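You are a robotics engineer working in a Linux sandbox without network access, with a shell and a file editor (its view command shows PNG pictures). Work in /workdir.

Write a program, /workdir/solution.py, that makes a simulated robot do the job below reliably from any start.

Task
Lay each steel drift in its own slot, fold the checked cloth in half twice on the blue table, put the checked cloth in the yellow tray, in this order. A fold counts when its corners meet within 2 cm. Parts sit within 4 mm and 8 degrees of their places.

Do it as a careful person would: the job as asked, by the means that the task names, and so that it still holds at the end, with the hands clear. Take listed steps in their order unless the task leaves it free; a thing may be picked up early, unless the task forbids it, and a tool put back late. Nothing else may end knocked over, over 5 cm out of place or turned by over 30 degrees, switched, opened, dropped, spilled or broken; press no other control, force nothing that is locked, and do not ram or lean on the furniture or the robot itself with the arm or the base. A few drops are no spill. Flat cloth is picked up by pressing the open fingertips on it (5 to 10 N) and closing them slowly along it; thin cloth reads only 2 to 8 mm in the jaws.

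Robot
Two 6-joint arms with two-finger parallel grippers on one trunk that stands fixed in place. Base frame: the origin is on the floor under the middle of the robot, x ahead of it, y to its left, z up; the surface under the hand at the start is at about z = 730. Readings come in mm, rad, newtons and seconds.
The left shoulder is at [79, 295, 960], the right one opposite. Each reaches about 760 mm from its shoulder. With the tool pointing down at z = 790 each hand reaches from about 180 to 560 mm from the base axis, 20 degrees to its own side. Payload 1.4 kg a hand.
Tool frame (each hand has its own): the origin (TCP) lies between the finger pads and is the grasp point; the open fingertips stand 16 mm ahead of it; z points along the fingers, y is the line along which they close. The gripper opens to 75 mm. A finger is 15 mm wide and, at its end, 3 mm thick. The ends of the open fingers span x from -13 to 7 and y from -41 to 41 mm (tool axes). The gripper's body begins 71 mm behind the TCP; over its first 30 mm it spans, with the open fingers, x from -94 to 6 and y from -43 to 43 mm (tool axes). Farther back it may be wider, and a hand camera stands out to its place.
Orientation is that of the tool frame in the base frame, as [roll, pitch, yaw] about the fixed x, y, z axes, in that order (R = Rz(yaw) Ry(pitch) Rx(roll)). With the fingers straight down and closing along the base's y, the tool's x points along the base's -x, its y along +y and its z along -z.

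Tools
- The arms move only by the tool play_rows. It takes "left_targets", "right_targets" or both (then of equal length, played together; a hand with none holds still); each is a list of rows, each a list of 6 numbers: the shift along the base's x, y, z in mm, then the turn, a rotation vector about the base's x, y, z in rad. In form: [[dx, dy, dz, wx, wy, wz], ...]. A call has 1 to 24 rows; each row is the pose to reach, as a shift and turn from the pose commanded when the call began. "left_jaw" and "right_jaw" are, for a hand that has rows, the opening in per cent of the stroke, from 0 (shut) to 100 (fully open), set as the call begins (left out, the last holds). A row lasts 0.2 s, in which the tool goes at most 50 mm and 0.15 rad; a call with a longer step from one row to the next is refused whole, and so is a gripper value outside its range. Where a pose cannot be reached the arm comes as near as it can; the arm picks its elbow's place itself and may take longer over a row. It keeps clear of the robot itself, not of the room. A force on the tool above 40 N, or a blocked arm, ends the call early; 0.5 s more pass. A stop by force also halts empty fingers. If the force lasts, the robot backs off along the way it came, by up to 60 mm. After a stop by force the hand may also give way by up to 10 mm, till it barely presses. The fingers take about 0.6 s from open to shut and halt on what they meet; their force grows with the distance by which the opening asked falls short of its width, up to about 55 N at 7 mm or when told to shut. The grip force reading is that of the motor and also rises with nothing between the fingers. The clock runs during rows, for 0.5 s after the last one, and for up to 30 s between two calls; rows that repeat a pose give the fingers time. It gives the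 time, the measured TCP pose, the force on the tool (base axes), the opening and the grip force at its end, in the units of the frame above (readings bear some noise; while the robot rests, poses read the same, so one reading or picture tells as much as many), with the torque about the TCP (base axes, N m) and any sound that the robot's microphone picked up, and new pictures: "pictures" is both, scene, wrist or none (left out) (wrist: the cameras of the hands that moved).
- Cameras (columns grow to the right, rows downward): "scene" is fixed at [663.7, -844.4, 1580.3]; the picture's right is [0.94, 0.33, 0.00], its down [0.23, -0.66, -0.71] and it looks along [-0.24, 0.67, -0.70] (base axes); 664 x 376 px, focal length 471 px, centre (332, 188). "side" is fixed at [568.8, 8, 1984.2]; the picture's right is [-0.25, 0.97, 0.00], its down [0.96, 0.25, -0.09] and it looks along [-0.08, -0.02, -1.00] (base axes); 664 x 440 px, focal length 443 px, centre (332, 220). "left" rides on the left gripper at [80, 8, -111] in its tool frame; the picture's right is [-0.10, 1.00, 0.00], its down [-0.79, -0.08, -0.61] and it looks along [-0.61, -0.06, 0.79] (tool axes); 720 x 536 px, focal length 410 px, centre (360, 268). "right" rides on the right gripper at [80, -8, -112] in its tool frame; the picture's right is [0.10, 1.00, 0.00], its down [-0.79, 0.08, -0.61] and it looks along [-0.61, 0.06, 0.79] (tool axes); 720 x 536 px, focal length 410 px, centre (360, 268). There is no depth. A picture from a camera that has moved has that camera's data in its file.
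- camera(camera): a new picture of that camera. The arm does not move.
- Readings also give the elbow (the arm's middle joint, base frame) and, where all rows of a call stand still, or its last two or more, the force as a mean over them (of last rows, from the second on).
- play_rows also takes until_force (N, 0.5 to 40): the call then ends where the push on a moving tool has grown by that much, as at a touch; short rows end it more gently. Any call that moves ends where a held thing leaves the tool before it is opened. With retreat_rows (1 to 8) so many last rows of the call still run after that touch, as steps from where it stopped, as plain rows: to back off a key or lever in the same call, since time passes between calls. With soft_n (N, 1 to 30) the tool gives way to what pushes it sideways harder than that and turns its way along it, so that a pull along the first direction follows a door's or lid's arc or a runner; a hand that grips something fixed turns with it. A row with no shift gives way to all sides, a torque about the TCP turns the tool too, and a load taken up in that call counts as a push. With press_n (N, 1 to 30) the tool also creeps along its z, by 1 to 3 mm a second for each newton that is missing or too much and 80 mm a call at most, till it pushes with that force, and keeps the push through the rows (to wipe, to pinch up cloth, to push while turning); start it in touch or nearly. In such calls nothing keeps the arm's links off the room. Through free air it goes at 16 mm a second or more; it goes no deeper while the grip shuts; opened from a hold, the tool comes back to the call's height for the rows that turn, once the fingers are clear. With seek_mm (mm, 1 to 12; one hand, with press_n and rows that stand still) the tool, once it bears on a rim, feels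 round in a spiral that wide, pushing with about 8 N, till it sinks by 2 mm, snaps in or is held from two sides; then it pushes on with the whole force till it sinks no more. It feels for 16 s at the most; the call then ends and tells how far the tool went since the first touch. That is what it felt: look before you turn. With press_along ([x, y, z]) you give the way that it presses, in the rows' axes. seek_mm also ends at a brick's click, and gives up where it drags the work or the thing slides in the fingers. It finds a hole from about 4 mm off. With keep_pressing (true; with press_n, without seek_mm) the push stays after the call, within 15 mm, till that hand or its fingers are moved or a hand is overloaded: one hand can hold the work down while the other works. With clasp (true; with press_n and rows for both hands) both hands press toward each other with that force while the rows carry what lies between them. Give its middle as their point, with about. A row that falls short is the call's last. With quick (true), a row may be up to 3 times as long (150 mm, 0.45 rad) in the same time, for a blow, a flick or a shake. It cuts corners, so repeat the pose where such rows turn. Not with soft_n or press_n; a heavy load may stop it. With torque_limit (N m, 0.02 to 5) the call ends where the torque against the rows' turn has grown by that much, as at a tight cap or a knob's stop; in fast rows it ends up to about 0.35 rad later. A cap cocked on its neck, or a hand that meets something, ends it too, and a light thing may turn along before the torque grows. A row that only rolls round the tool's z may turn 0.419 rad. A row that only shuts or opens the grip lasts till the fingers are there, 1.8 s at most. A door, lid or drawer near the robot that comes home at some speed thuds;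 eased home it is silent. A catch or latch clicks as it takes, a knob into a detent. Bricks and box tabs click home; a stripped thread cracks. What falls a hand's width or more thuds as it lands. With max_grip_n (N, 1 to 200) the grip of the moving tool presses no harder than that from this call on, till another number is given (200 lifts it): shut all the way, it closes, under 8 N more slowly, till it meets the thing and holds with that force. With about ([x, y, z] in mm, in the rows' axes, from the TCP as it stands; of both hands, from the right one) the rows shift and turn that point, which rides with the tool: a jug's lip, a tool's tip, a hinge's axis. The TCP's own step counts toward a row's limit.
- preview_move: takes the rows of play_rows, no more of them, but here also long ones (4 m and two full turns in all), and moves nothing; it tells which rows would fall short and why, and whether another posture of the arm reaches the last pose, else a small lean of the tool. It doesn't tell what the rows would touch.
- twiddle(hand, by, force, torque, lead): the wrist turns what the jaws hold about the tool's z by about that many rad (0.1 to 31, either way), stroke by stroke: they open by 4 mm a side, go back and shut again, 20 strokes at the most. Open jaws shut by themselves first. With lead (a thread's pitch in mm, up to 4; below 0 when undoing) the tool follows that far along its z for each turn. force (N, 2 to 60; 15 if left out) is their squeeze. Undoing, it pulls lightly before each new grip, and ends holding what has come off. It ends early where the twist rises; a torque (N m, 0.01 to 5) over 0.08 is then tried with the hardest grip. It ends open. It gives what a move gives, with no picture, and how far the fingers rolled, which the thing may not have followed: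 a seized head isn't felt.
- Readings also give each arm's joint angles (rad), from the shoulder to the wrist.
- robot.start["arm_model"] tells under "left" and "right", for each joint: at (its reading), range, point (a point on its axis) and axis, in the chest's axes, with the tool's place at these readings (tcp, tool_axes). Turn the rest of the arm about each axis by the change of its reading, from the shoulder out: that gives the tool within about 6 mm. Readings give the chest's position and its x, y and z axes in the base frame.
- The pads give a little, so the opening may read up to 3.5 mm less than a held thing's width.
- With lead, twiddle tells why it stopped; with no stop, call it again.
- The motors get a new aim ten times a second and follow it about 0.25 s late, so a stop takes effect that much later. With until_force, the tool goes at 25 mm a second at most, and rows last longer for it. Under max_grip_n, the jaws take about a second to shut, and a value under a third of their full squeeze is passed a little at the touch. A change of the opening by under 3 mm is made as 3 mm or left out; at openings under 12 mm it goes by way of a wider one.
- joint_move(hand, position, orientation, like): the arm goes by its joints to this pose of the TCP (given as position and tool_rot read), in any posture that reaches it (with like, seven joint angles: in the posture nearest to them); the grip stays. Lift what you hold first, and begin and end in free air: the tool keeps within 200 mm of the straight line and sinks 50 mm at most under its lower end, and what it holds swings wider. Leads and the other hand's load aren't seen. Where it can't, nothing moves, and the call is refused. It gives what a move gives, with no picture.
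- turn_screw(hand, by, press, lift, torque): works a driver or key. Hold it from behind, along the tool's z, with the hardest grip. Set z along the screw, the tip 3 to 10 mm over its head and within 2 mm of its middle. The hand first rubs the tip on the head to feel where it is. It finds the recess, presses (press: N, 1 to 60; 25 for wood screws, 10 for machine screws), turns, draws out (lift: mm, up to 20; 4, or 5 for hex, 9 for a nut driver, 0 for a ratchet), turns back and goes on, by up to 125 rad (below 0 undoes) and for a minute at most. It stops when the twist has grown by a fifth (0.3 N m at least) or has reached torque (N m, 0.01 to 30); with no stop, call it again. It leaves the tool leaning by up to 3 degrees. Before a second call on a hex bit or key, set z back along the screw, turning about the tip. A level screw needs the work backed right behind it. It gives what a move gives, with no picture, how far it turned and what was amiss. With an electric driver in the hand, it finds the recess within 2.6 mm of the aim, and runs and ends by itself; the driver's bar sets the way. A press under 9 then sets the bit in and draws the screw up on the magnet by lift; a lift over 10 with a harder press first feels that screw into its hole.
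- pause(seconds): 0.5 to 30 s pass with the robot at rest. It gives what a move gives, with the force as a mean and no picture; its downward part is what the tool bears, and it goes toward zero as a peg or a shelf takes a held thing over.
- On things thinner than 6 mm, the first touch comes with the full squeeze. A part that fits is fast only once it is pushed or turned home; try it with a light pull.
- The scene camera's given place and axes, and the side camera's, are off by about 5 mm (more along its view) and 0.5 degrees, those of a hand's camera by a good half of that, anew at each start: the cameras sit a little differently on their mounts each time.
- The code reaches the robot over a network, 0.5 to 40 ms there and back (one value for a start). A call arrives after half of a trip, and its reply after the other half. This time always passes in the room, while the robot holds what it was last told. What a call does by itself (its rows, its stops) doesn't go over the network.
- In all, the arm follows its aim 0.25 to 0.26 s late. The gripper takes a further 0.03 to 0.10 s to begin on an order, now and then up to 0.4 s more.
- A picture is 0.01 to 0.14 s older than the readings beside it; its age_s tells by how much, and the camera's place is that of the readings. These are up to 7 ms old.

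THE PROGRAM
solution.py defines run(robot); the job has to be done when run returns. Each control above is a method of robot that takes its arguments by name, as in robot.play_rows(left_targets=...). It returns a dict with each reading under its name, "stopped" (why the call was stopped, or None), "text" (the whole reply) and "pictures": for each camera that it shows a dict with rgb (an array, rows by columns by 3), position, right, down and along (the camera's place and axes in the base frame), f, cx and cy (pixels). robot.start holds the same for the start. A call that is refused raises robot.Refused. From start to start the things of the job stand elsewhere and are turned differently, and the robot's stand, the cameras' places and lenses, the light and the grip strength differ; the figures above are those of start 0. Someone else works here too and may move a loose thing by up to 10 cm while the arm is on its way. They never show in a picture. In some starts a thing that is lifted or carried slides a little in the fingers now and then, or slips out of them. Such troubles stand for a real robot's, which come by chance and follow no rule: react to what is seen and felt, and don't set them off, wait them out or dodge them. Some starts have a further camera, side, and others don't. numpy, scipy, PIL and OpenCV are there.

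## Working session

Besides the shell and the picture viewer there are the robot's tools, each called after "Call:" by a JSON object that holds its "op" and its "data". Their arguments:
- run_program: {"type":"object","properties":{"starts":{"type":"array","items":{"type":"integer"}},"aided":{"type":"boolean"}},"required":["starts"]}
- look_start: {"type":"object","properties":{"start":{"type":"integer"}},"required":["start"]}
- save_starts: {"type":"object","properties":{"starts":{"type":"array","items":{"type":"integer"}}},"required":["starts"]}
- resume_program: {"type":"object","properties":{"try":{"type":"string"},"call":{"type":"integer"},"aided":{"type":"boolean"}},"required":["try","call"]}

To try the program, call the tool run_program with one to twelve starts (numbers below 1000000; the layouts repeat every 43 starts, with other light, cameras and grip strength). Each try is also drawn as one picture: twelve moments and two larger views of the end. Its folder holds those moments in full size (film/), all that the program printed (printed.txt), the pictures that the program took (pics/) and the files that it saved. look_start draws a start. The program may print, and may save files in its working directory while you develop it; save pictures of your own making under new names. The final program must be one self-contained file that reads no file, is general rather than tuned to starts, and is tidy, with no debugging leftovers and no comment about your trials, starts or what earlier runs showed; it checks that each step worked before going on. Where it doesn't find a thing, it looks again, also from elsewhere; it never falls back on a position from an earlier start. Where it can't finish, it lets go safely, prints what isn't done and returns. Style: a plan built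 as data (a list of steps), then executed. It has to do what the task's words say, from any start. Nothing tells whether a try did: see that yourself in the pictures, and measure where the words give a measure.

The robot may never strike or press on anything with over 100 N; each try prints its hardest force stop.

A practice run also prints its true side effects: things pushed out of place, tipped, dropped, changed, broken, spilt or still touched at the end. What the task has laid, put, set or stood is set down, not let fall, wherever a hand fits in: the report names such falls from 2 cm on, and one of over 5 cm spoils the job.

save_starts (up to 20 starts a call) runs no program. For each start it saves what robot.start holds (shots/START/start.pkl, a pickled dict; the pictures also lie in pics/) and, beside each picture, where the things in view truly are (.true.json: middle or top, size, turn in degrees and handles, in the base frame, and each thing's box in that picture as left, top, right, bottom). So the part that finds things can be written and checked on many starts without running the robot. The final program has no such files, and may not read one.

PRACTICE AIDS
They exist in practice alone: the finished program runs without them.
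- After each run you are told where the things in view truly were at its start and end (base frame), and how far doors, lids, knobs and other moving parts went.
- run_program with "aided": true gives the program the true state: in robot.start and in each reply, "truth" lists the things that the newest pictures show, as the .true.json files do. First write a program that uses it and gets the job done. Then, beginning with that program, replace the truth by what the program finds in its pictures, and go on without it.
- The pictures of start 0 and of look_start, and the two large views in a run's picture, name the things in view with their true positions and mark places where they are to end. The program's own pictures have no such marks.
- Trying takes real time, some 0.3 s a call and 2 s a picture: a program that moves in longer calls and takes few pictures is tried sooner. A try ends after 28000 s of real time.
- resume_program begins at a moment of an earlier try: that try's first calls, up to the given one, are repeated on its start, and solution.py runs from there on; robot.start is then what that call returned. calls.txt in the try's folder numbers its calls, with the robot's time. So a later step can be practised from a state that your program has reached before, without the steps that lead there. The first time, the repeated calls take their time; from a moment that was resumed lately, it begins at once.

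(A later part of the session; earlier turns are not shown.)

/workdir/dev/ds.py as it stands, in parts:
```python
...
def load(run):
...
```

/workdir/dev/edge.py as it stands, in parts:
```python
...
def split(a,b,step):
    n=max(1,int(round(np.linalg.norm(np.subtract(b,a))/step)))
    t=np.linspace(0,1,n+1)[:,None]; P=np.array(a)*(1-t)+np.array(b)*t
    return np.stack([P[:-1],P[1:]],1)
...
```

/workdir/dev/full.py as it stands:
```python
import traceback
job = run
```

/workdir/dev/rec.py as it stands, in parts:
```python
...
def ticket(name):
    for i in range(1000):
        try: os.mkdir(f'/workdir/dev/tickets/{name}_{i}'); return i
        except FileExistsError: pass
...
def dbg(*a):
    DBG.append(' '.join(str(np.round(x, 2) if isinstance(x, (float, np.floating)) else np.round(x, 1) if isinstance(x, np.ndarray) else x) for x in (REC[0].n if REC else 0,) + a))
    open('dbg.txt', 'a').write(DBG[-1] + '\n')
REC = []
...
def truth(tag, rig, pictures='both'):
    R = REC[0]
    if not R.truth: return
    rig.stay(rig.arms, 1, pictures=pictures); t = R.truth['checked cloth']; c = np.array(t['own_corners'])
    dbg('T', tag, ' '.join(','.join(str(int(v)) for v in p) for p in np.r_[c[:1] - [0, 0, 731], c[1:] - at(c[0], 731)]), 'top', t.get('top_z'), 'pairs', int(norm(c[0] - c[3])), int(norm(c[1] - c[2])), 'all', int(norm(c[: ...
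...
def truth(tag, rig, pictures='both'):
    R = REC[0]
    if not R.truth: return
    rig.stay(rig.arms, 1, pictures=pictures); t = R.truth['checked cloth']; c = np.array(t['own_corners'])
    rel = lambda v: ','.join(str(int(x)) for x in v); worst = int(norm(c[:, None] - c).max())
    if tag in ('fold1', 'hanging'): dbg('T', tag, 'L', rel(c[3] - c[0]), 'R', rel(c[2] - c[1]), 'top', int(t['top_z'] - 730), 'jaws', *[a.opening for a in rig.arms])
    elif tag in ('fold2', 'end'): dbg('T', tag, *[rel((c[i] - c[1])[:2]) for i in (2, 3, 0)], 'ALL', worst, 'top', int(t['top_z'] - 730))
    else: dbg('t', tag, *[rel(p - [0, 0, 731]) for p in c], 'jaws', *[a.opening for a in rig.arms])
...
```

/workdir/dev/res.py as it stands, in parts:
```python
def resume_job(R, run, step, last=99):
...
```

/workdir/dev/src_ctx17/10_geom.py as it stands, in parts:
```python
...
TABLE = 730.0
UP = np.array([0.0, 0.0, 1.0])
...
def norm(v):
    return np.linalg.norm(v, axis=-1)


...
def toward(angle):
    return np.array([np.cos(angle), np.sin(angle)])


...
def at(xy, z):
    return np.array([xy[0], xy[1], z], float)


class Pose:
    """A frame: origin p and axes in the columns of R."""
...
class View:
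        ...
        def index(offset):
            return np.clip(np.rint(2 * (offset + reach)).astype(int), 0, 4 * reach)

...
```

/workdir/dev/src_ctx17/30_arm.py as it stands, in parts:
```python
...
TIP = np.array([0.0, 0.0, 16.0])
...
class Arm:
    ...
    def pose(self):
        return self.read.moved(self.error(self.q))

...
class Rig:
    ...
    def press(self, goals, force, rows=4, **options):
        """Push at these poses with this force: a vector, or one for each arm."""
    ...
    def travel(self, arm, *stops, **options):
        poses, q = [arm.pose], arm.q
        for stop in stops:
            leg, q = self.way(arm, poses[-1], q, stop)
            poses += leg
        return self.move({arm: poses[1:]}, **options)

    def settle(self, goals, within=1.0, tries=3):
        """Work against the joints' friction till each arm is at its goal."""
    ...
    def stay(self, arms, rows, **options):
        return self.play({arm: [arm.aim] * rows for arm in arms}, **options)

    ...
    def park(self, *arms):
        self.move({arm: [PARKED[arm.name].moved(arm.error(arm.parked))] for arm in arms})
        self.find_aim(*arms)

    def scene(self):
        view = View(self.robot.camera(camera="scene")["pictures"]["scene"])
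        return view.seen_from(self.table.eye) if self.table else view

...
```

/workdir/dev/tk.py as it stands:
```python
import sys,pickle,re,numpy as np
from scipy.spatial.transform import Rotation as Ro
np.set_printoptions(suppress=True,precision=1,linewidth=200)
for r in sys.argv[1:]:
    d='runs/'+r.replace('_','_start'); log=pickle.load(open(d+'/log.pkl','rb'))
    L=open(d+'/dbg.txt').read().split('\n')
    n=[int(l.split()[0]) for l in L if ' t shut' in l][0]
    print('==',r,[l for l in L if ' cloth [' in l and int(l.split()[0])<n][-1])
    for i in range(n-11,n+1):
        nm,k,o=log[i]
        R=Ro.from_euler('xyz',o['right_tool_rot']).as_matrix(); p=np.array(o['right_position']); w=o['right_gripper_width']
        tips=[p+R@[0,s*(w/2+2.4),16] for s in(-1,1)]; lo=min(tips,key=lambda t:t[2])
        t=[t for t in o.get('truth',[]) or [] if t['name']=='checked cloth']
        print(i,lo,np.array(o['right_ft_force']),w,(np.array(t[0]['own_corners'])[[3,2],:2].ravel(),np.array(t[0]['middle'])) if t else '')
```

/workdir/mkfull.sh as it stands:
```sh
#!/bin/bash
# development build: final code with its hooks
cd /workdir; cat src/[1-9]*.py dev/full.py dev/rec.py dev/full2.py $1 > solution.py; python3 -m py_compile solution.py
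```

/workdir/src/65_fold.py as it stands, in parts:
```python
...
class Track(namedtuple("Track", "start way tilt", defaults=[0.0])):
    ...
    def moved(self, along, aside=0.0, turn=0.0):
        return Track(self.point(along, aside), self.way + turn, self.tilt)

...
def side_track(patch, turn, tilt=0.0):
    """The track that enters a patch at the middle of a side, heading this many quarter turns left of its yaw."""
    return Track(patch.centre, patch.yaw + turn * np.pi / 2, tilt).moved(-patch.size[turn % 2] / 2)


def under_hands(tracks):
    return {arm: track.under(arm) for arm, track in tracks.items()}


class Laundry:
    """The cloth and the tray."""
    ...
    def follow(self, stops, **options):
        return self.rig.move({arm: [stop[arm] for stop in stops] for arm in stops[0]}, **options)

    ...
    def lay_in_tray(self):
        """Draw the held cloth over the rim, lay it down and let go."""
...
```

```bash
cd /workdir && python3 - <<'E'
import pickle
log=pickle.load(open('runs/121_start301/log.pkl','rb'))
print([t for t in log[250][2]['truth'] if 'cloth' in t['name']])
E
sed -i "s/(np.array(t\[0\]\['own_corners'\])\[\[3,2\],:2\].ravel(),np.array(t\[0\]\['middle'\]))/np.array(t[0]['own_corners'])[[3,2],:2].ravel()/" dev/tk.py;  python3 dev/tk.py 121_301 121_314 121_317 121_302 121_310
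```

```text
[{'name': 'checked cloth', 'centre': [418.0, -66.0, 734.0], 'corners': [[334.0, -145.0, 732.0], [491.0, -150.0, 732.0], [496.0, 9.0, 731.0], [338.0, 12.0, 731.0]], 'top_z': 746.0, 'own_corners': [[494.0, 9.0, 733.0], [489.0, 9.0, 737.0], [490.0, 2.0, 737.0], [496.0, 9.0, 731.0]], 'lies_open': 0.28}]
== 121_301 244 cloth [415.4 -63. ] -0.02 [157.4 158.4] 1.03
246 [ 407.  -166.4  734.7] [-0.3 -0.9  1.1] 50.2 [496.   9. 490.   2.]
247 [ 406.5 -165.5  731.9] [-1.   0.1  1. ] 50.2 [496.   9. 490.   2.]
248 [ 411.2 -165.2  734.2] [ 1.1 -0.3 -0.6] 50.2 [496.   9. 490.   2.]
249 [ 409.5 -166.7  726.7] [ 0.8 -0.9  3.7] 49.8 [496.   9. 490.   2.]
250 [ 407.7 -158.5  728. ] [-0.5 -0.3 -0.7] 50.2 [496.   9. 490.   2.]
251 [ 408.  -151.9  727.7] [ 1.5 -1.3 -0.7] 50.2 [496.   9. 490.   2.]
252 [ 408.9 -144.1  727.7] [ 1.5 -1.6 -0.2] 50.2 [496.   9. 490.   2.]
253 [ 407.6 -136.8  728.3] [ 0.6 -0.7 -1.2] 50.2 [497.  11. 491.   4.]
254 [ 407.9 -129.5  728.5] [ 1.9 -0.9 -0.6] 50.2 [499.  17. 493.  10.]
255 [ 407.4 -122.   728.9] [ 0.9  0.3 -1.1] 50.2 [500.  23. 494.  16.]
256 [ 405.9 -114.7  735.6] [0.1 0.6 3.9] 1.9 [504.  29. 500.  13.]
257 [ 405.9 -114.8  735.7] [ 0.  -0.5  3.9] 1.9 [504.  29. 500.  13.]
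== 121_314 248 cloth [436.9 -25.6] -0.01 [158.1 164.7] 1.01
249 [ 434.5 -159.   809.3] [-2.  -0.1 -0.2] 49.9 [517.  41. 516.  37.]
250 [ 430.4 -128.1  731.9] [ 0.3 -0.2  0.8] 49.9 [517.  41. 516.  37.]
251 [ 432.7 -129.6  732.6] [-0.6  0.2  0.6] 49.9 [517.  41. 516.  37.]
252 [ 431.2 -130.   725.2] [-1.7 -1.4  3.7] 49.9 [517.  41. 516.  37.]
253 [ 434.6 -124.5  726.3] [-0.1 -1.9  0.7] 49.9 [517.  41. 516.  37.]
254 [ 434.6 -111.6  727.1] [ 1.3  0.2 -0.9] 49.9 [517.  41. 516.  37.]
255 [ 433.9 -107.7  726.8] [ 0.6 -0.9 -0.7] 49.9 [517.  41. 516.  37.]
256 [433.7 -99.8 727.5] [ 0.4 -0.3 -1. ] 49.9 [517.  45. 516.  41.]
257 [432.5 -92.5 727.1] [ 0.5 -0.3  0. ] 49.9 [518.  51. 518.  47.]
258 [432.5 -86.1 727.6] [ 2.  -0.6 -1. ] 49.9 [519.  56. 518.  52.]
259 [427.4 -81.2 726.2] [-0.4 -0.2  3.3] 0.0 [521.  61. 520.  57.]
260 [427.3 -81.2 726.2] [-1.7 -0.5  2.4] 0.0 [521.  61. 520.  57.]
== 121_317 244 cloth [435.1  13.1] -0.01 [156.3 160.3] 1.02Traceback (most recent call last):
  File "/workdir/dev/tk.py", line 11, in <module>
    R=Ro.from_euler('xyz',o['right_tool_rot']).as_matrix(); p=np.array(o['right_position']); w=o['right_gripper_width']
                          ~^^^^^^^^^^^^^^^^^^
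KeyError: 'right_tool_rot'
```

```bash
cd /workdir && sed -i "s/        nm,k,o=log\[i\]/        nm,k,o=log[i]\n        if 'right_tool_rot' not in o: continue/; s/range(n-11,n+1)/range(n-8,n)/" dev/tk.py;  python3 dev/tk.py 121_317 121_302 121_310 121_315 120_295 120_275 121_305; grep -n "take_fold\|packet" dev/*.py -l | head -20; ls runs | cut -c1-3 | uniq -c | tr '\n' ' ' | tail -c 400
```

```text
== 121_317 244 cloth [435.1  13.1] -0.01 [156.3 160.3] 1.02
247 [431.7 -90.6 725.3] [-0.1 -0.5  3.9] 49.7 [516.  82. 512.  78.]
248 [433.1 -83.4 727.9] [ 1.  -0.4 -0.5] 50.0 [516.  82. 512.  78.]
249 [433.3 -73.9 729.3] [ 0.3  0.3 -0.2] 50.0 [516.  82. 512.  78.]
250 [434.  -67.9 729.9] [-0.4  0.  -0.4] 50.0 [516.  82. 512.  78.]
251 [435.8 -60.  731.5] [-1.5  0.4  0. ] 50.0 [516.  83. 512.  78.]
252 [438.  -52.3 730.8] [-1.2  0.   0.7] 50.0 [516.  90. 512.  86.]
253 [438.5 -45.4 729.9] [-0.9 -1.1  1.5] 50.0 [516.  97. 513.  93.]
254 [431.2 -39.1 730.7] [-1.   0.5  2.3] 0.0 [516.  95. 513.  90.]
== 121_302 284 cloth [425.7 -17.1] -0.04 [159.7 157.3] 1.02
287 [ 416.2 -116.6  730.9] [-0.8 -1.2  3.1] 49.5 [505.  40. 507.  43.]
288 [ 420.1 -109.5  731. ] [-1.4  0.6  1.7] 49.8 [505.  40. 507.  43.]
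289 [ 420.9 -100.1  730.9] [-1.5 -1.   1.9] 49.8 [505.  40. 507.  43.]
290 [420.8 -93.9 731.9] [-0.6 -0.1  0.8] 49.8 [506.  40. 508.  43.]
291 [420.9 -86.7 732.5] [ 0.6 -0.2  1.2] 49.8 [507.  45. 509.  48.]
292 [421.  -80.2 732.1] [-1.5 -0.4  1.2] 49.8 [508.  50. 510.  53.]
293 [421.  -73.4 732.4] [-1.2  0.1  0.3] 49.8 [510.  56. 512.  59.]
294 [420.8 -67.8 737.1] [-0.7  1.2  2.5] 4.0 [510.  57. 512.  61.]
== 121_310 264 cloth [432.5 -12.9] -0.01 [157.1 156.7] 1.02
269 [ 430.7 -114.3  731. ] [ 0.2 -1.   2.8] 49.8 [511.  54. 509.  52.]
270 [ 430.8 -106.9  732.9] [ 1.7 -0.7 -1.9] 49.9 [511.  54. 509.  52.]
271 [431.7 -99.5 732.7] [ 0.9 -0.6  0.4] 49.9 [511.  54. 509.  52.]
272 [432.2 -91.3 733.5] [ 1.  -0.4 -0.3] 49.9 [511.  54. 509.  52.]
273 [431.4 -85.7 733. ] [ 1.1 -0.3 -0.4] 49.9 [511.  54. 509.  52.]
274 [431.7 -78.8 733.4] [-0.1 -0.9 -0.6] 49.9 [512.  58. 510.  57.]
275 [431.7 -71.2 733.8] [ 0.6 -0.3  0.4] 49.9 [513.  66. 510.  64.]
276 [428.5 -66.  737.7] [0.2 0.2 3.5] 4.3 [510.  69. 508.  67.]
== 121_315 272 cloth [386.2  -9.4] -0.03 [160.3 158.3] 1.01
277 [ 380.9 -111.3  731.5] [-0.8 -1.2  2.2] 49.7 [463.  50. 473.  30.]
278 [ 385.8 -105.2  732.8] [ 0.5 -1.3 -0.7] 49.8 [463.  50. 473.  30.]
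279 [386.7 -95.9 733.4] [ 0.  -0.1  0.7] 49.8 [463.  50. 473.  30.]
280 [387.8 -88.8 733.7] [-0.6 -0.2 -0.5] 49.8 [463.  51. 473.  30.]
281 [388.  -81.6 734.4] [-0.1 -0.1 -0.4] 49.8 [464.  55. 474.  35.]
282 [389.6 -74.6 734.9] [-0.7  0.1  0.6] 49.8 [464.  62. 475.  42.]
283 [391.4 -67.6 736. ] [0.  0.4 0.2] 49.8 [465.  69. 475.  49.]
284 [389.4 -60.3 741.2] [0.  0.7 3.6] 2.7 [466.  81. 476.  61.]
== 120_295 427 cloth [433.8  -9.5] -0.02 [157.9 158.4] 1.01
431 [ 428.2 -110.   728.3] [ 0.8 -0.7  2.9] 49.6 [513.  43. 516.  52.]
432 [ 429.  -102.7  731.8] [ 1.4 -0.8 -1.9] 50.0 [513.  43. 516.  52.]
433 [429.  -93.1 732.6] [ 0.5 -0.2  0.6] 50.0 [513.  43. 516.  52.]
434 [430.2 -85.4 733.8] [ 0.4 -0.1  0.1] 50.0 [513.  43. 516.  52.]
435 [431.3 -79.7 734.2] [-1.  -0.5  0.5] 50.0 [514.  46. 516.  55.]
436 [431.4 -71.4 732.6] [-0.5 -0.5  1.2] 50.0 [515.  52. 517.  62.]
437 [432.  -64.5 732.2] [-1.5  0.5  2. ] 50.0 [516.  58. 518.  67.]
438 [428.4 -58.4 736.5] [-1.7  0.8  3.1] 2.0 [518.  72. 520.  80.]
== 120_275 251 cloth [385.6 -13.6] -0.01 [158.8 156.3] 1.01
256 [ 385.2 -114.6  726.8] [-0.9 -1.1  2.6] 49.6 [464.  42. 465.  49.]
257 [ 385.  -107.5  729.9] [ 1.2 -0.5 -1.3] 50.0 [464.  42. 465.  49.]
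258 [385.  -98.1 731. ] [-0.1 -0.1 -0.7] 50.0 [464.  42. 465.  49.]
259 [386.3 -91.4 731.6] [-1.5  0.2  0.8] 50.0 [464.  42. 465.  49.]
260 [388.2 -86.4 732.1] [-1.4  0.3  0.9] 50.0 [464.  45. 465.  52.]
261 [388.  -78.2 729.7] [-0.6 -0.3  1. ] 50.0 [465.  51. 466.  58.]
262 [388.8 -71.  728.5] [-1.1 -0.7  1.4] 50.0 [465.  59. 466.  66.]
263 [385.4 -65.4 732.4] [-0.7  1.   3.3] 2.7 [466.  72. 466.  77.]
== 121_305 275 cloth [438.   -7.3] -0.01 [160.  158.6] 1.01
278 [ 431.1 -109.8  735.4] [-1.3 -0.2  3.6] 49.7 [517.  60. 519.  57.]
279 [ 433.3 -102.7  736.4] [-1.8  0.4  0.3] 49.7 [517.  60. 519.  57.]
280 [433.  -92.9 736.6] [-0.8  0.3  0.8] 49.7 [517.  60. 519.  57.]
281 [433.7 -87.5 737.1] [-0.5 -1.1  1.1] 49.7 [517.  60. 519.  57.]
282 [433.6 -80.5 737.1] [-0.8 -0.2  0.1] 49.7 [517.  60. 519.  57.]
283 [434.3 -73.  737.5] [ 1.1 -0.3  1. ] 49.7 [517.  60. 519.  58.]
284 [434.  -65.1 737.5] [-0.7 -0.8  1.5] 49.7 [518.  66. 519.  64.]
285 [430.2 -59.7 742.5] [-1.1  0.6  4. ] 4.7 [518.  69. 519.  66.]
dev/e40.py
dev/final_v1.py
dev/old_fold_v10.py
dev/old_fold_v3.py
dev/old_fold_v6.py
dev/old_fold_v7.py
dev/old_fold_v8.py
dev/old_fold_v9.py
dev/rec.py
dev/x2.py
dev/x2_lean.py
088       6 089       6 090       1 091       1 092       1 093       1 094       8 095       6 096       1 097       8 098       1 099       8 100       8 101       8 102       8 103      12 104       1 105       1 106      12 107       7 108       1 109       1 110       1 111       1 112       1 113       1 114       1 115       8 116       8 117      12 118       2 119      10 120      12 121 
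```

```bash
cd /workdir && cat dev/mm.py; ls runs/121_start314/pics | tr '\n' ' ' | tail -c 900; ls runs/121_start314/film
```

```text
import pickle,sys,cv2,numpy as np,glob
# usage: mm.py ncols run:idx:cam ...   (idx may be negative; zoomed on the cloth)
ims=[]
for a in sys.argv[2:]:
    r,i,c=a.split(':'); d=(glob.glob(f'runs/{r}') or sorted(glob.glob(f'runs/{r}*')))[0]; log=pickle.load(open(d+'/log.pkl','rb')); i=int(i); i=max(j for j in range(i%len(log)+1) if c in log[j][2].get('pictures',{})); o=log[i][2]; p=o['pictures'][c]; r_=p['rgb'][:,:,::-1]
    if c in('scene','side'):
        T=[t for t in o.get('truth') or [] if t['name']=='checked cloth']
        X=np.array(T[0].get('centre',T[0].get('middle')) if T else [450,-60,730.],float); q=X-p['position']; u=p['f']*(q@p['right'])/(q@p['along'])+p['cx']; v=p['f']*(q@p['down'])/(q@p['along'])+p['cy']
        k=2.9; im=cv2.warpAffine(r_,np.array([[k,0,240-k*u],[0,k,160-k*v]]),(480,320),flags=cv2.INTER_CUBIC)
    else: im=cv2.resize(r_[:480],(480,320),interpolation=cv2.INTER_AREA)
    cv2.putText(im,f'{d[5:]} {i} {c}',(5,18),0,0.6,(0,255,0),2); ims.append(im)
n=int(sys.argv[1])
while len(ims)%n: ims.append(ims[0]*0)
cv2.imwrite('dev/m1.png',np.vstack([np.hstack(ims[i:i+n]) for i in range(0,len(ims),n)]))
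on 210_right.png 212_left.json 212_left.png 212_right.json 212_right.png 214_left.json 214_left.png 214_right.json 214_right.png 219_left.json 219_left.png 219_right.json 219_right.png 227_scene.json 227_scene.png 237_scene.json 237_scene.png 240_left.json 240_left.png 241_right.json 241_right.png 251_left.json 251_left.png 251_right.json 251_right.png 253_left.json 253_left.png 253_right.json 253_right.png 255_left.json 255_left.png 255_right.json 255_right.png 259_left.json 259_left.png 259_right.json 259_right.png 269_scene.json 269_scene.png 271_scene.json 271_scene.png 273_right.json 273_right.png 276_scene.json 276_scene.png 284_scene.json 284_scene.png 301_right.json 301_right.png 303_scene.json 303_scene.png 321_right.json 321_right.png 323_scene.json 323_scene.png 343_right.json 343_right.png 347_scene.json 347_scene.png 357_right.json 357_right.png 364_right.json 364_right.png 00_0s.png
01_35s.png
02_67s.png
03_106s.png
04_151s.png
05_212s.png
06_250s.png
07_320s.png
08_396s.png
09_450s.png
10_504s.png
11_555s.png
```

```bash
cd /workdir && cat dev/res.py; echo ------; cat dev/full2.py; echo ------; cat dev/x2.py | head -60; ls runs/121_start314/*.pkl
```

```text
def resume_job(R, run, step, last=99):
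    rig = load_rig(R, f'/workdir/runs/{run}/step{step}.pkl'); plan = plan_for(rig); C = _LAUNDRY[-1]
    l = [l for l in open(f'/workdir/runs/{run}/dbg.txt') if ' board [' in l][-1]; open('dbg.txt', 'a').write(l)
    v = np.array(re.findall(r'[-\d.]+', l.split('board')[1]), float); C.bench.board = flat_pose(v[:3], v[3])
    C.tray, C.cloth = [s and Patch(*s) for s in pickle.load(open(f'/workdir/runs/{run}/state{step}.pkl', 'rb'))]
    try:
        for i, (aim, f, *a) in list(enumerate(plan))[step + 1:last]: f(*a); dbg('step', i, aim)
    except Exception as e: dbg('T FAILED', repr(e), traceback.format_exc())
    print(*[l.replace(' T ', ' ')[:300] for l in DBG if ' T ' in l], sep=' | ')
_LAUNDRY = []; _linit = Laundry.__init__
def _li(s, *a): _linit(s, *a); _LAUNDRY.append(s)
Laundry.__init__ = _li
------
_plan_for = plan_for
def plan_for(rig):
    plan = _plan_for(rig); C = plan[-2][1].__self__; out = []
    def wrapd(i, f):
        def g(*a):
            f(*a)
            if i >= 12: dump_rig(rig, f'step{i}.pkl'); pickle.dump((C.tray and tuple(C.tray), C.cloth and tuple(C.cloth)), open(f'state{i}.pkl', 'wb'))
            if i == 1: dbg('board', C.bench.board.p, C.bench.board.yaw)
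        return g
    return [(s[0], wrapd(i, s[1]), *s[2:]) for i, s in enumerate(plan) if i not in SKIP]
SKIP = ()
def go(R):
    job(R)
    print(*[l.replace(' T ', ' ')[:300] for l in DBG if ' T ' in l], sep=' | ')
------
def resume_job(R, run, step, last=99):
    rig = load_rig(R, f'/workdir/runs/{run}/step{step}.pkl'); plan = plan_for(rig); C = _LAUNDRY[-1]
    l = [l for l in open(f'/workdir/runs/{run}/dbg.txt') if ' board [' in l][-1]; open('dbg.txt', 'a').write(l)
    v = np.array(re.findall(r'[-\d.]+', l.split('board')[1]), float); C.bench.board = flat_pose(v[:3], v[3])
    C.tray, C.cloth = [s and Patch(*s) for s in pickle.load(open(f'/workdir/runs/{run}/state{step}.pkl', 'rb'))]
    try:
        for i, (aim, f, *a) in list(enumerate(plan))[step + 1:last]: f(*a); dbg('step', i, aim)
    except Exception as e: dbg('T FAILED', repr(e)); dbg(traceback.format_exc())
    print(*[l.replace(' T ', ' ')[:300] for l in DBG if ' T ' in l], sep=' | ')
_LAUNDRY = []; _linit = Laundry.__init__
def _li(s, *a): _linit(s, *a); _LAUNDRY.append(s)
Laundry.__init__ = _li
def take2(self, packet):
    rig, arm = self.rig, self.rig.right
    tr = side_track(packet, 1); c0 = None
    def cs(): return np.array(REC[0].truth['checked cloth']['own_corners'])
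    def note(tag):
        c = cs(); dbg('T', tag, *[int((p - c[3])[:2] @ toward(tr.way)) for p in c[:3]], 'at', int((c[3][:2] - tr.start) @ toward(tr.way)), int(REC[0].truth['checked cloth']['top_z'] - 730))
    rig.travel(arm, self.poses({arm: tr}, -25, 90, 0.3, True)[arm], jaw=75, max_grip_n=200); base = cs()[3]
    def P(along, h, lean, span=75):
        way = {arm: tr.moved((cs()[3] - base)[:2] @ toward(tr.way))}
        return self.poses(way, along + span / 2 * np.cos(lean), h + (span / 2 + 2.4) * np.sin(lean), lean, True)
    # push and rise
    for lean, slope in ((0.4, 1.0), (0.4, 2.0)):
        path = [P(-15, 30, lean), P(-15, 6, lean), P(-12, 0, lean), P(6, 0.3, lean), P(6 + 12 / slope, 12, lean), P(-10, 14, lean), P(-15, 40, lean)]
        self.follow(path[:2], pace=15, hold=1); rig.press(path[2], -UP)
        self.follow(path[3:4], pace=6, hold=1); note('pushed')
        self.follow(path[4:5], pace=4, hold=1); note('risen')
        self.follow(path[5:], pace=10, hold=1); note('back')
    # flatten the crest
    path = [P(14, 40, 0.4), P(14, 3, 0.4), P(14, 40, 0.4)]
    self.follow(path[:1], pace=15); rig.press(path[1], -2 * UP, rows=6); note('flat')
    self.follow(path[2:], pace=10, hold=1); note('up')
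    # stroke lightly
    path = [P(8, 40, 0.4), P(8, 10, 0.4), P(30, 6, 0.4), P(30, 40, 0.4)]
    self.follow(path[:2], pace=15, hold=1); note('on'); self.follow(path[2:3], pace=6, hold=1); note('stroked'); self.follow(path[3:], pace=10, hold=1); note('up')
    1 / 0
def go(R):
    Laundry.take_fold = take2; Laundry.pinch_fold = lambda *a: 1 / 0
    resume_job(R, which(R, '10[348]_*'), 15)
def which(R, pattern):
    import glob
    T = {t['name']: t for t in R.start['truth']}; c = np.array(T['checked cloth']['own_corners'])
    for d in sorted(glob.glob(f'/workdir/runs/{pattern}')):
        try: s = pickle.load(open(d + '/state15.pkl', 'rb')); n = [int(l.split()[0]) for l in open(d + '/dbg.txt') if ' step ' in l and 'turn the folded' in l][0]
        except Exception: continue
        L = [l for l in open(d + '/dbg.txt')]
        if norm(s[1][0] - c.mean(0)[:2]) > 150: continue
        log = pickle.load(open(d + '/log.pkl', 'rb')); o = log[n][2]
        c2 = np.array([t for t in o['truth'] if t['name'] == 'checked cloth'][0]['own_corners'])
        if abs(c - c2).max() < 2.5: return d.split('/')[-1]
runs/121_start314/log.pkl
runs/121_start314/state12.pkl
runs/121_start314/state13.pkl
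runs/121_start314/state14.pkl
runs/121_start314/state15.pkl
runs/121_start314/state16.pkl
runs/121_start314/state17.pkl
runs/121_start314/step12.pkl
runs/121_start314/step13.pkl
runs/121_start314/step14.pkl
runs/121_start314/step15.pkl
runs/121_start314/step16.pkl
runs/121_start314/step17.pkl
```

```bash
cd /workdir && python3 dev/mm.py 3 121_start301:244:scene 121_start314:248:scene 121_start317:244:scene 121_start301:261:right 121_start302:284:scene 121_start310:264:scene
```

```text
(no output)
```

View /workdir/dev/m1.png

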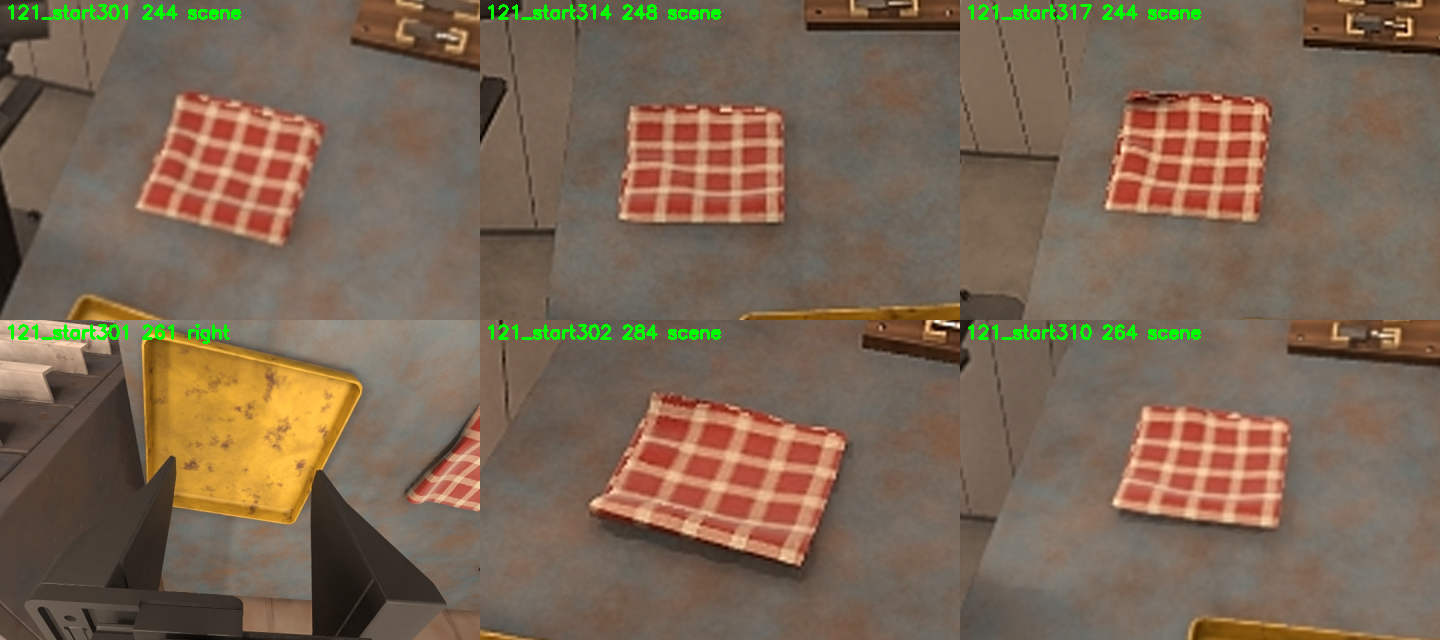

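```bash
cd /workdir && cat dev/res.py > dev/x4.py && cat >> dev/x4.py <<'E'
def cs(): return np.array(REC[0].truth['checked cloth']['own_corners'])
def gather(self, packet, least=0):
    V = VAR
    rig, arm, track = self.rig, self.rig.right, side_track(packet, 1)
    way = {arm: track}; base = cs()[3]
    def note(tag):
        c = cs(); w = arm.opening
        tips = arm.pose([TIP + [0, s * w / 2, 0] for s in (-1, 1)]); tips = sorted(tips, key=lambda t: t[:2] @ toward(track.way))
        dbg('T', tag, 'w', round(w, 1), *[f"{(t[:2] - track.start) @ toward(track.way):.0f}/{t[2] - TABLE:.1f}" for t in tips], 'c', *[int((p - c[3])[:2] @ toward(track.way)) for p in c[:3]], 'at', int((c[3] - base)[:2] @ toward(track.way)))
    bite, span, thick, force = V['bite'], V['span'], V['thick'], V['force']
    def poses(w, rise=0.0):
        return self.poses(way, bite - w / 2, thick / 2 + rise, np.arctan(thick / max(w, 20)), True)
    rig.travel(arm, poses(span, 80)[arm], jaw=span, max_grip_n=200)
    self.follow([poses(span, 35), poses(span, 14)], pace=20, hold=1)
    rig.settle(poses(span, 14), 1.5, 2)
    rig.press(poses(span), -force * UP, rows=5); note('down')
    for w in V['steps']:
        rig.press(poses(w), -force * UP, rows=1, jaw=w); note('s')
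    rig.press(poses(8), -force * UP, rows=2, jaw=0, max_grip_n=60)
    rig.stay([arm], 3, pictures='both'); note('shut')
    held = under_hands(way)
    self.go(held, (0, 25, 0.3, True), (-5, 65, 0.7, True), pace=12, hold=1, pictures='both'); note('up')
    return arm.opening > 1
def which(R, pattern):
    import glob
    T = {t['name']: t for t in R.start['truth']}; c = np.array(T['checked cloth']['own_corners']); best = (99, None)
    for d in sorted(glob.glob(f'/workdir/runs/{pattern}')):
        try: s = pickle.load(open(d + '/state15.pkl', 'rb')); n = [int(l.split()[0]) for l in open(d + '/dbg.txt') if ' step ' in l and 'turn the folded' in l][0]
        except Exception: continue
        if norm(s[1][0] - c.mean(0)[:2]) > 150: continue
        l = [l for l in open(d + '/calls.txt') if l.split()[0] == str(n)][0]
        best = min(best, (abs(float(l.split()[1]) - R.start['time_s']), d.split('/')[-1]))
    return best[1]
def put1(self):
    if gather(self, self.cloth): self.lay_in_tray()
    self.rig.park(self.rig.right); self.rig.scene(); truth('end', self.rig)
def go(R):
    global VAR
    run = which(R, '12[01]_*'); vs = eval(open('/workdir/dev/vars.txt').read())
    VAR = vs[1 + ticket(vs[0] + run) % (len(vs) - 1)]; print(run, VAR)
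    Laundry.put_away = put1
    resume_job(R, run, 15, 17)
E
echo "['a', dict(bite=42, span=58, thick=3, force=5, steps=(50,42,34,26,18))]" > dev/vars.txt; mkdir -p dev/tickets; ./mkfull.sh dev/x4.py; for s in 301 314 317 302 310; do grep "step 15" runs/121_start$s/dbg.txt; done
```

```text
244 step 15 turn the folded cloth to the tray
248 step 15 turn the folded cloth to the tray
244 step 15 turn the folded cloth to the tray
284 step 15 turn the folded cloth to the tray
264 step 15 turn the folded cloth to the tray
```

Call:
{"op": "resume_program", "data": {"try": "121_start301", "call": 244, "aided": true}}

```text
start 301: the program ran to its end; ended at 457 s after 21 calls; force stops 0; side effects: none; picture: runs/122_start301/film.png
truly, at the start (base frame, mm): long drift middle [384.0, 187.0, 738.0], turned 103.0 degrees; medium drift middle [362.0, 377.0, 738.0], turned -97.0 degrees; short drift middle [303.0, 168.0, 738.0], turned 123.0 degrees; stubby drift middle [432.0, 330.0, 738.0], turned -136.0 degrees; tiny drift middle [458.0, 145.0, 738.0], turned -45.0 degrees; checked cloth middle [493.0, -95.0, 731.0], its own corners [[316.0, 38.0, 731.0], [361.0, -270.0, 731.0], [673.0, -228.0, 731.0], [628.0, 84.0, 731.0]], 100% lying open; blue table top [545.0, -15.0, 730.0], turned -90.0 degrees; yellow tray top [422.0, -390.0, 734.0], turned -96.0 degrees; yellow tray middle [422.0, -390.0, 745.0], turned -96.0 degrees
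truly, at the end (base frame, mm): long drift middle [579.0, 335.0, 754.0], turned -180.0 degrees; medium drift middle [579.0, 288.0, 754.0], turned 180.0 degrees; short drift middle [579.0, 240.0, 754.0], turned -180.0 degrees; stubby drift middle [579.0, 191.0, 754.0], turned 180.0 degrees; tiny drift middle [579.0, 145.0, 754.0], turned 0.0 degrees; checked cloth middle [421.0, -369.0, 738.0], its own corners [[500.0, -292.0, 737.0], [491.0, -291.0, 742.0], [496.0, -327.0, 740.0], [501.0, -293.0, 735.0]], 28% lying open; blue table top [545.0, -15.0, 730.0], turned -90.0 degrees; yellow tray top [422.0, -390.0, 734.0], turned -96.0 degrees; yellow tray middle [422.0, -390.0, 745.0], turned -96.0 degrees
121_start301 {'bite': 42, 'span': 58, 'thick': 3, 'force': 5, 'steps': (50, 42, 34, 26, 18)}
  9  2 (right hand): the held thing left the tool; the commanded p
5 down w 57.8 -16/0.1 42/3.3 c 0 0 -7 at 0 | 6 s w 49.8 -10/0.0 40/3.1 c 0 0 -7 at -4 | 7 s w 41.8 -3/0.4 39/3.3 c 0 0 -7 at -5 | 8 s w 32.7 4/0.8 36/3.2 c 0 0 -8 at -9 | 9 s w 25.8 11/3.0 37/5.6 c 0 0 -17 at 0 | 10 s w 19.0 19/0.5 38/2.9 c 0 0 -17 at 7 | 12 shut w 1.9 30/1.8 32/2.0 c 0 0 -20 at 8 | 13 up w 1.9 24/59.2 26/60.4 c 0 1 -23 at -7 | 21 end -1,1,2 -10,2,7 -5,-34,5 XY 36 ALL 36 top 29
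```

Call:
{"op": "resume_program", "data": {"try": "121_start317", "call": 244, "aided": true}}

```text
start 317: the program ran to its end; ended at 476 s after 19 calls; force stops 0; side effects: none; picture: runs/123_start317/film.png
truly, at the start (base frame, mm): long drift middle [410.0, 280.0, 738.0], turned -90.0 degrees; medium drift middle [341.0, 244.0, 738.0], turned 125.0 degrees; short drift middle [388.0, 392.0, 738.0], turned -170.0 degrees; stubby drift middle [509.0, 379.0, 738.0], turned -103.0 degrees; tiny drift middle [445.0, 150.0, 738.0], turned -92.0 degrees; checked cloth middle [505.0, -25.0, 731.0], its own corners [[325.0, 105.0, 731.0], [379.0, -206.0, 731.0], [688.0, -154.0, 731.0], [636.0, 157.0, 731.0]], 100% lying open; blue table top [595.0, 35.0, 730.0], turned -90.0 degrees; yellow tray top [614.0, -318.0, 734.0], turned -90.0 degrees
truly, at the end (base frame, mm): long drift middle [629.0, 385.0, 754.0], turned 0.0 degrees; medium drift middle [629.0, 339.0, 754.0], turned -180.0 degrees; short drift middle [629.0, 290.0, 754.0], turned -180.0 degrees; stubby drift middle [629.0, 242.0, 754.0], turned -180.0 degrees; tiny drift middle [629.0, 195.0, 754.0], turned 0.0 degrees; checked cloth middle [600.0, -305.0, 739.0], its own corners [[667.0, -219.0, 736.0], [664.0, -218.0, 743.0], [666.0, -257.0, 740.0], [671.0, -222.0, 735.0]], 28% lying open; blue table top [595.0, 35.0, 730.0], turned -90.0 degrees; yellow tray top [614.0, -318.0, 734.0], turned -90.0 degrees
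121_start317 {'bite': 42, 'span': 58, 'thick': 3, 'force': 5, 'steps': (50, 42, 34, 26, 18)}
  7  2 (right hand): the held thing left the tool; the commanded p
3 down w 58.1 -18/-0.8 40/2.1 c 2 2 -4 at 0 | 4 s w 50.0 -11/-1.0 39/1.8 c 2 2 -4 at -2 | 5 s w 41.9 -4/-0.8 38/1.9 c 2 3 -4 at -4 | 6 s w 32.4 2/-0.4 34/2.0 c 1 2 -5 at -7 | 7 s w 26.2 7/1.9 33/4.3 c 2 2 -9 at -1 | 8 s w 16.7 17/-0.2 34/1.9 c 1 2 -12 at 3 | 10 shut w 8.6 24/0.3 32/1.3 c 1 2 -14 at 8 | 11 up w 2.2 21/58.4 22/59.8 c 2 2 -22 at -5 | 19 end -4,3,1 -7,4,8 -5,-35,5 XY 39 ALL 39 top 33
```

```bash
cd /workdir && grep -n "LAST_FOLD =\|LAST_FOLD=" dev/*.py dev/src_ctx1[56]/*.py | cut -c1-160; python3 - <<'E'
p='dev/x4.py'; s=open(p).read()
a=s.index('def gather'); b=s.index('def which')
s=s[:a]+'''def gather(self, packet, least=0):
    V = VAR
    rig, arm, fold = self.rig, self.rig.right, side_track(packet, 1)
    track = side_track(packet, V.get('side', 1), V.get('tilt', 0.0)).moved(0, V.get('aside', 0))
    way = {arm: track}; base = cs()[3]
    def note(tag):
        c = cs(); w = arm.opening
        tips = arm.pose([TIP + [0, s * w / 2, 0] for s in (-1, 1)]); tips = sorted(tips, key=lambda t: t[:2] @ toward(track.way))
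        dbg('T', tag, round(w, 1), *[f"{(t[:2] - track.start) @ toward(track.way):.0f}/{t[2] - TABLE:.0f}" for t in tips], 'c', *[','.join(map(str, (p - c[3])[:2].astype(int))) for p in c[1:3]], 'at', int((c[3] - base)[:2] @ toward(track.way)))
    if 'f' in V: return globals()[V['f']](self, packet, note, V)
    bite, span, thick, force = V['bite'], V['span'], V['thick'], V['force']
    def poses(w, rise=0.0):
        return self.poses(way, bite - w / 2, thick / 2 + V.get('h', 0) + rise, np.arctan(thick / max(w, 20)), True)
    rig.travel(arm, poses(span, 80)[arm], jaw=span, max_grip_n=200)
    self.follow([poses(span, 35), poses(span, 14)], pace=20, hold=1)
    rig.settle(poses(span, 14), 1.5, 2)
    rig.press(poses(span), -force * UP, rows=5); note('down')
    if V.get('steps'):
        for w in V['steps']:
            rig.press(poses(w), -force * UP, rows=1, jaw=w); note('s')
        rig.press(poses(8), -force * UP, rows=2, jaw=0, max_grip_n=60)
    else:
        sq = V.get('sq', 7); rig.stay([arm], 14 if sq < 8 else 6, jaw=0, max_grip_n=sq); note('slow')
        rig.press({arm: Pose(at(arm.pose.p, poses(span)[arm].p[2]), poses(span)[arm].R)}, -UP); rig.stay([arm], 3); rig.stay([arm], 3, jaw=0, max_grip_n=60)
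    rig.stay([arm], 3, pictures='both'); note('shut')
    held = under_hands(way)
    self.go(held, (0, 25, 0.0, True), (0, 65, 0.0, True), pace=12, hold=1, pictures='both'); note('up')
    return V.get('lay')
'''+s[b:]
s=s.replace("    if gather(self, self.cloth): self.lay_in_tray()\n    self.rig.park(self.rig.right); self.rig.scene(); truth('end', self.rig)","    if gather(self, self.cloth): self.lay_in_tray(); self.rig.park(self.rig.right); self.rig.scene(); truth('end', self.rig)")
open(p,'w').write(s)
E
cat > dev/vars.txt <<'E'
['b', dict(bite=66, span=75, thick=4, force=10),
 dict(bite=95, span=75, thick=0, h=3, force=10),
 dict(bite=66, span=75, thick=4, force=10, steps=(65,55,45,35,25,18)),
 dict(bite=117, span=75, thick=0, h=3, force=10, side=0, aside=-55)]
E
./mkfull.sh dev/x4.py
```

```text
dev/final_v1.py:1368:LAST_FOLD = Hem(thick=7, span=50, tilt=0.0, force=7, squeeze=60)
dev/src_ctx15/65_fold.py:15:LAST_FOLD = Hem(thick=7, span=50, tilt=0.0, force=7, squeeze=60)
dev/src_ctx16/65_fold.py:15:LAST_FOLD = Hem(thick=7, span=50, tilt=0.0, force=7, squeeze=60)
```

Call:
{"op": "resume_program", "data": {"try": "121_start317", "call": 244, "aided": true}}

```text
start 317: the program ran to its end; ended at 461 s after 10 calls; force stops 0; side effects: wiper is still touched; picture: runs/124_start317/film.png
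truly, at the start (base frame, mm): long drift middle [410.0, 280.0, 738.0], turned -90.0 degrees; medium drift middle [341.0, 244.0, 738.0], turned 125.0 degrees; short drift middle [388.0, 392.0, 738.0], turned -170.0 degrees; stubby drift middle [509.0, 379.0, 738.0], turned -103.0 degrees; tiny drift middle [445.0, 150.0, 738.0], turned -92.0 degrees; checked cloth middle [505.0, -25.0, 731.0], its own corners [[325.0, 105.0, 731.0], [379.0, -206.0, 731.0], [688.0, -154.0, 731.0], [636.0, 157.0, 731.0]], 100% lying open; blue table top [595.0, 35.0, 730.0], turned -90.0 degrees; yellow tray top [614.0, -318.0, 734.0], turned -90.0 degrees
truly, at the end (base frame, mm): long drift middle [629.0, 385.0, 754.0], turned 0.0 degrees; medium drift middle [629.0, 339.0, 754.0], turned -180.0 degrees; short drift middle [629.0, 290.0, 754.0], turned -180.0 degrees; stubby drift middle [629.0, 242.0, 754.0], turned -180.0 degrees; tiny drift middle [629.0, 195.0, 754.0], turned 0.0 degrees; checked cloth middle [435.0, -7.0, 763.0], its own corners [[511.0, 51.0, 732.0], [510.0, 52.0, 737.0], [513.0, 35.0, 736.0], [514.0, 48.0, 731.0]], 19% lying open; blue table top [595.0, 35.0, 730.0], turned -90.0 degrees; yellow tray top [614.0, -318.0, 734.0], turned -90.0 degrees; yellow tray middle [614.0, -318.0, 745.0], turned -90.0 degrees
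121_start317 {'bite': 66, 'span': 75, 'thick': 4, 'force': 10}
4 down 74.8 -12/-2 63/1 c -5,3 -4,-4 at 0 | 5 slow 20.2 24/-1 44/1 c -5,3 -2,-5 at -16 | 9 shut 12.7 26/2 39/3 c -4,3 -4,-8 at -9 | 10 up 12.4 26/61 38/61 c -4,4 -1,-13 at -34
```

Call:
{"op": "resume_program", "data": {"try": "121_start317", "call": 244, "aided": true}}

```text
start 317: the program ran to its end; ended at 461 s after 11 calls; force stops 0; side effects: wiper is still touched; picture: runs/125_start317/film.png
truly, at the start (base frame, mm): long drift middle [410.0, 280.0, 738.0], turned -90.0 degrees; medium drift middle [341.0, 244.0, 738.0], turned 125.0 degrees; short drift middle [388.0, 392.0, 738.0], turned -170.0 degrees; stubby drift middle [509.0, 379.0, 738.0], turned -103.0 degrees; tiny drift middle [445.0, 150.0, 738.0], turned -92.0 degrees; checked cloth middle [505.0, -25.0, 731.0], its own corners [[325.0, 105.0, 731.0], [379.0, -206.0, 731.0], [688.0, -154.0, 731.0], [636.0, 157.0, 731.0]], 100% lying open; blue table top [595.0, 35.0, 730.0], turned -90.0 degrees; yellow tray top [614.0, -318.0, 734.0], turned -90.0 degrees
truly, at the end (base frame, mm): long drift middle [629.0, 385.0, 754.0], turned 0.0 degrees; medium drift middle [629.0, 339.0, 754.0], turned -180.0 degrees; short drift middle [629.0, 290.0, 754.0], turned -180.0 degrees; stubby drift middle [629.0, 242.0, 754.0], turned -180.0 degrees; tiny drift middle [629.0, 195.0, 754.0], turned 0.0 degrees; checked cloth middle [431.0, -15.0, 755.0], its own corners [[487.0, 56.0, 733.0], [486.0, 53.0, 739.0], [510.0, -3.0, 734.0], [491.0, 56.0, 731.0]], 18% lying open; blue table top [595.0, 35.0, 730.0], turned -90.0 degrees; yellow tray top [614.0, -318.0, 734.0], turned -90.0 degrees; yellow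 tray middle [614.0, -318.0, 745.0], turned -90.0 degrees
121_start317 {'bite': 95, 'span': 75, 'thick': 0, 'h': 3, 'force': 10}
5 down 74.8 18/2 93/1 c -5,3 -3,-5 at 0 | 6 slow 17.0 41/2 58/2 c -5,3 -7,-11 at -14 | 10 shut 10.5 44/4 55/4 c -5,3 -6,-11 at -18 | 11 up 10.0 43/60 53/60 c -5,-3 19,-59 at -26
```

Call:
{"op": "resume_program", "data": {"try": "121_start317", "call": 244, "aided": true}}

```text
start 317: the program ran to its end; ended at 456 s after 12 calls; force stops 0; side effects: wiper is still touched; picture: runs/126_start317/film.png
truly, at the start (base frame, mm): long drift middle [410.0, 280.0, 738.0], turned -90.0 degrees; medium drift middle [341.0, 244.0, 738.0], turned 125.0 degrees; short drift middle [388.0, 392.0, 738.0], turned -170.0 degrees; stubby drift middle [509.0, 379.0, 738.0], turned -103.0 degrees; tiny drift middle [445.0, 150.0, 738.0], turned -92.0 degrees; checked cloth middle [505.0, -25.0, 731.0], its own corners [[325.0, 105.0, 731.0], [379.0, -206.0, 731.0], [688.0, -154.0, 731.0], [636.0, 157.0, 731.0]], 100% lying open; blue table top [595.0, 35.0, 730.0], turned -90.0 degrees; yellow tray top [614.0, -318.0, 734.0], turned -90.0 degrees
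truly, at the end (base frame, mm): long drift middle [629.0, 385.0, 754.0], turned 0.0 degrees; medium drift middle [629.0, 339.0, 754.0], turned -180.0 degrees; short drift middle [629.0, 290.0, 754.0], turned -180.0 degrees; stubby drift middle [629.0, 242.0, 754.0], turned -180.0 degrees; tiny drift middle [629.0, 195.0, 754.0], turned 0.0 degrees; checked cloth middle [436.0, 5.0, 764.0], its own corners [[510.0, 65.0, 732.0], [507.0, 68.0, 737.0], [512.0, 51.0, 736.0], [513.0, 62.0, 731.0]], 19% lying open; blue table top [595.0, 35.0, 730.0], turned -90.0 degrees; yellow tray top [614.0, -318.0, 734.0], turned -90.0 degrees; yellow tray middle [614.0, -318.0, 745.0], turned -90.0 degrees
121_start317 {'bite': 66, 'span': 75, 'thick': 4, 'force': 10, 'steps': (65, 55, 45, 35, 25, 18)}
3 down 74.8 -13/-2 62/1 c -5,3 -4,-4 at 0 | 4 s 65.1 -6/-2 59/1 c -5,3 -4,-4 at -3 | 5 s 55.4 1/-2 57/1 c -5,3 -3,-4 at -6 | 6 s 45.4 9/-2 55/1 c -5,3 -3,-4 at -8 | 7 s 35.4 19/-2 54/1 c -5,4 -3,-4 at -10 | 8 s 25.1 31/-2 56/2 c -5,3 -4,-5 at -4 | 9 s 15.7 36/-1 51/1 c -5,6 -5,-1 at -9 | 11 shut 15.7 36/-2 52/1 c -5,6 -5,-1 at -9 | 12 up 15.1 36/62 51/62 c -6,6 -1,-11 at -20
```

Call:
{"op": "resume_program", "data": {"try": "121_start317", "call": 244, "aided": true}}

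```text
start 317: the program ran to its end; ended at 458 s after 9 calls; force stops 0; side effects: wiper is still touched; picture: runs/127_start317/film.png
truly, at the start (base frame, mm): long drift middle [410.0, 280.0, 738.0], turned -90.0 degrees; medium drift middle [341.0, 244.0, 738.0], turned 125.0 degrees; short drift middle [388.0, 392.0, 738.0], turned -170.0 degrees; stubby drift middle [509.0, 379.0, 738.0], turned -103.0 degrees; tiny drift middle [445.0, 150.0, 738.0], turned -92.0 degrees; checked cloth middle [505.0, -25.0, 731.0], its own corners [[325.0, 105.0, 731.0], [379.0, -206.0, 731.0], [688.0, -154.0, 731.0], [636.0, 157.0, 731.0]], 100% lying open; blue table top [595.0, 35.0, 730.0], turned -90.0 degrees; yellow tray top [614.0, -318.0, 734.0], turned -90.0 degrees
truly, at the end (base frame, mm): long drift middle [629.0, 385.0, 754.0], turned 0.0 degrees; medium drift middle [629.0, 339.0, 754.0], turned -180.0 degrees; short drift middle [629.0, 290.0, 754.0], turned -180.0 degrees; stubby drift middle [629.0, 242.0, 754.0], turned -180.0 degrees; tiny drift middle [629.0, 195.0, 754.0], turned 0.0 degrees; checked cloth middle [430.0, -8.0, 759.0], its own corners [[505.0, 44.0, 732.0], [505.0, 45.0, 735.0], [504.0, 16.0, 734.0], [507.0, 41.0, 731.0]], 18% lying open; blue table top [595.0, 35.0, 730.0], turned -90.0 degrees; yellow tray top [614.0, -318.0, 734.0], turned -90.0 degrees; yellow tray middle [614.0, -318.0, 745.0], turned -90.0 degrees
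121_start317 {'bite': 117, 'span': 75, 'thick': 0, 'h': 3, 'force': 10, 'side': 0, 'aside': -55}
3 down 75.1 37/2 112/1 c -5,3 -3,-5 at 0 | 4 slow 13.5 66/1 80/1 c 0,2 4,-23 at 0 | 8 shut 7.3 69/3 77/3 c -2,2 2,-25 at -3 | 9 up 7.3 67/61 74/61 c -2,4 -3,-25 at -8
```

```bash
cd /workdir && python3 dev/mm.py 3 124_start317:9:scene 124_start317:10:scene 124_start317:10:right 126_start317:11:scene 126_start317:12:scene 126_start317:12:right
```

```text
(no output)
```

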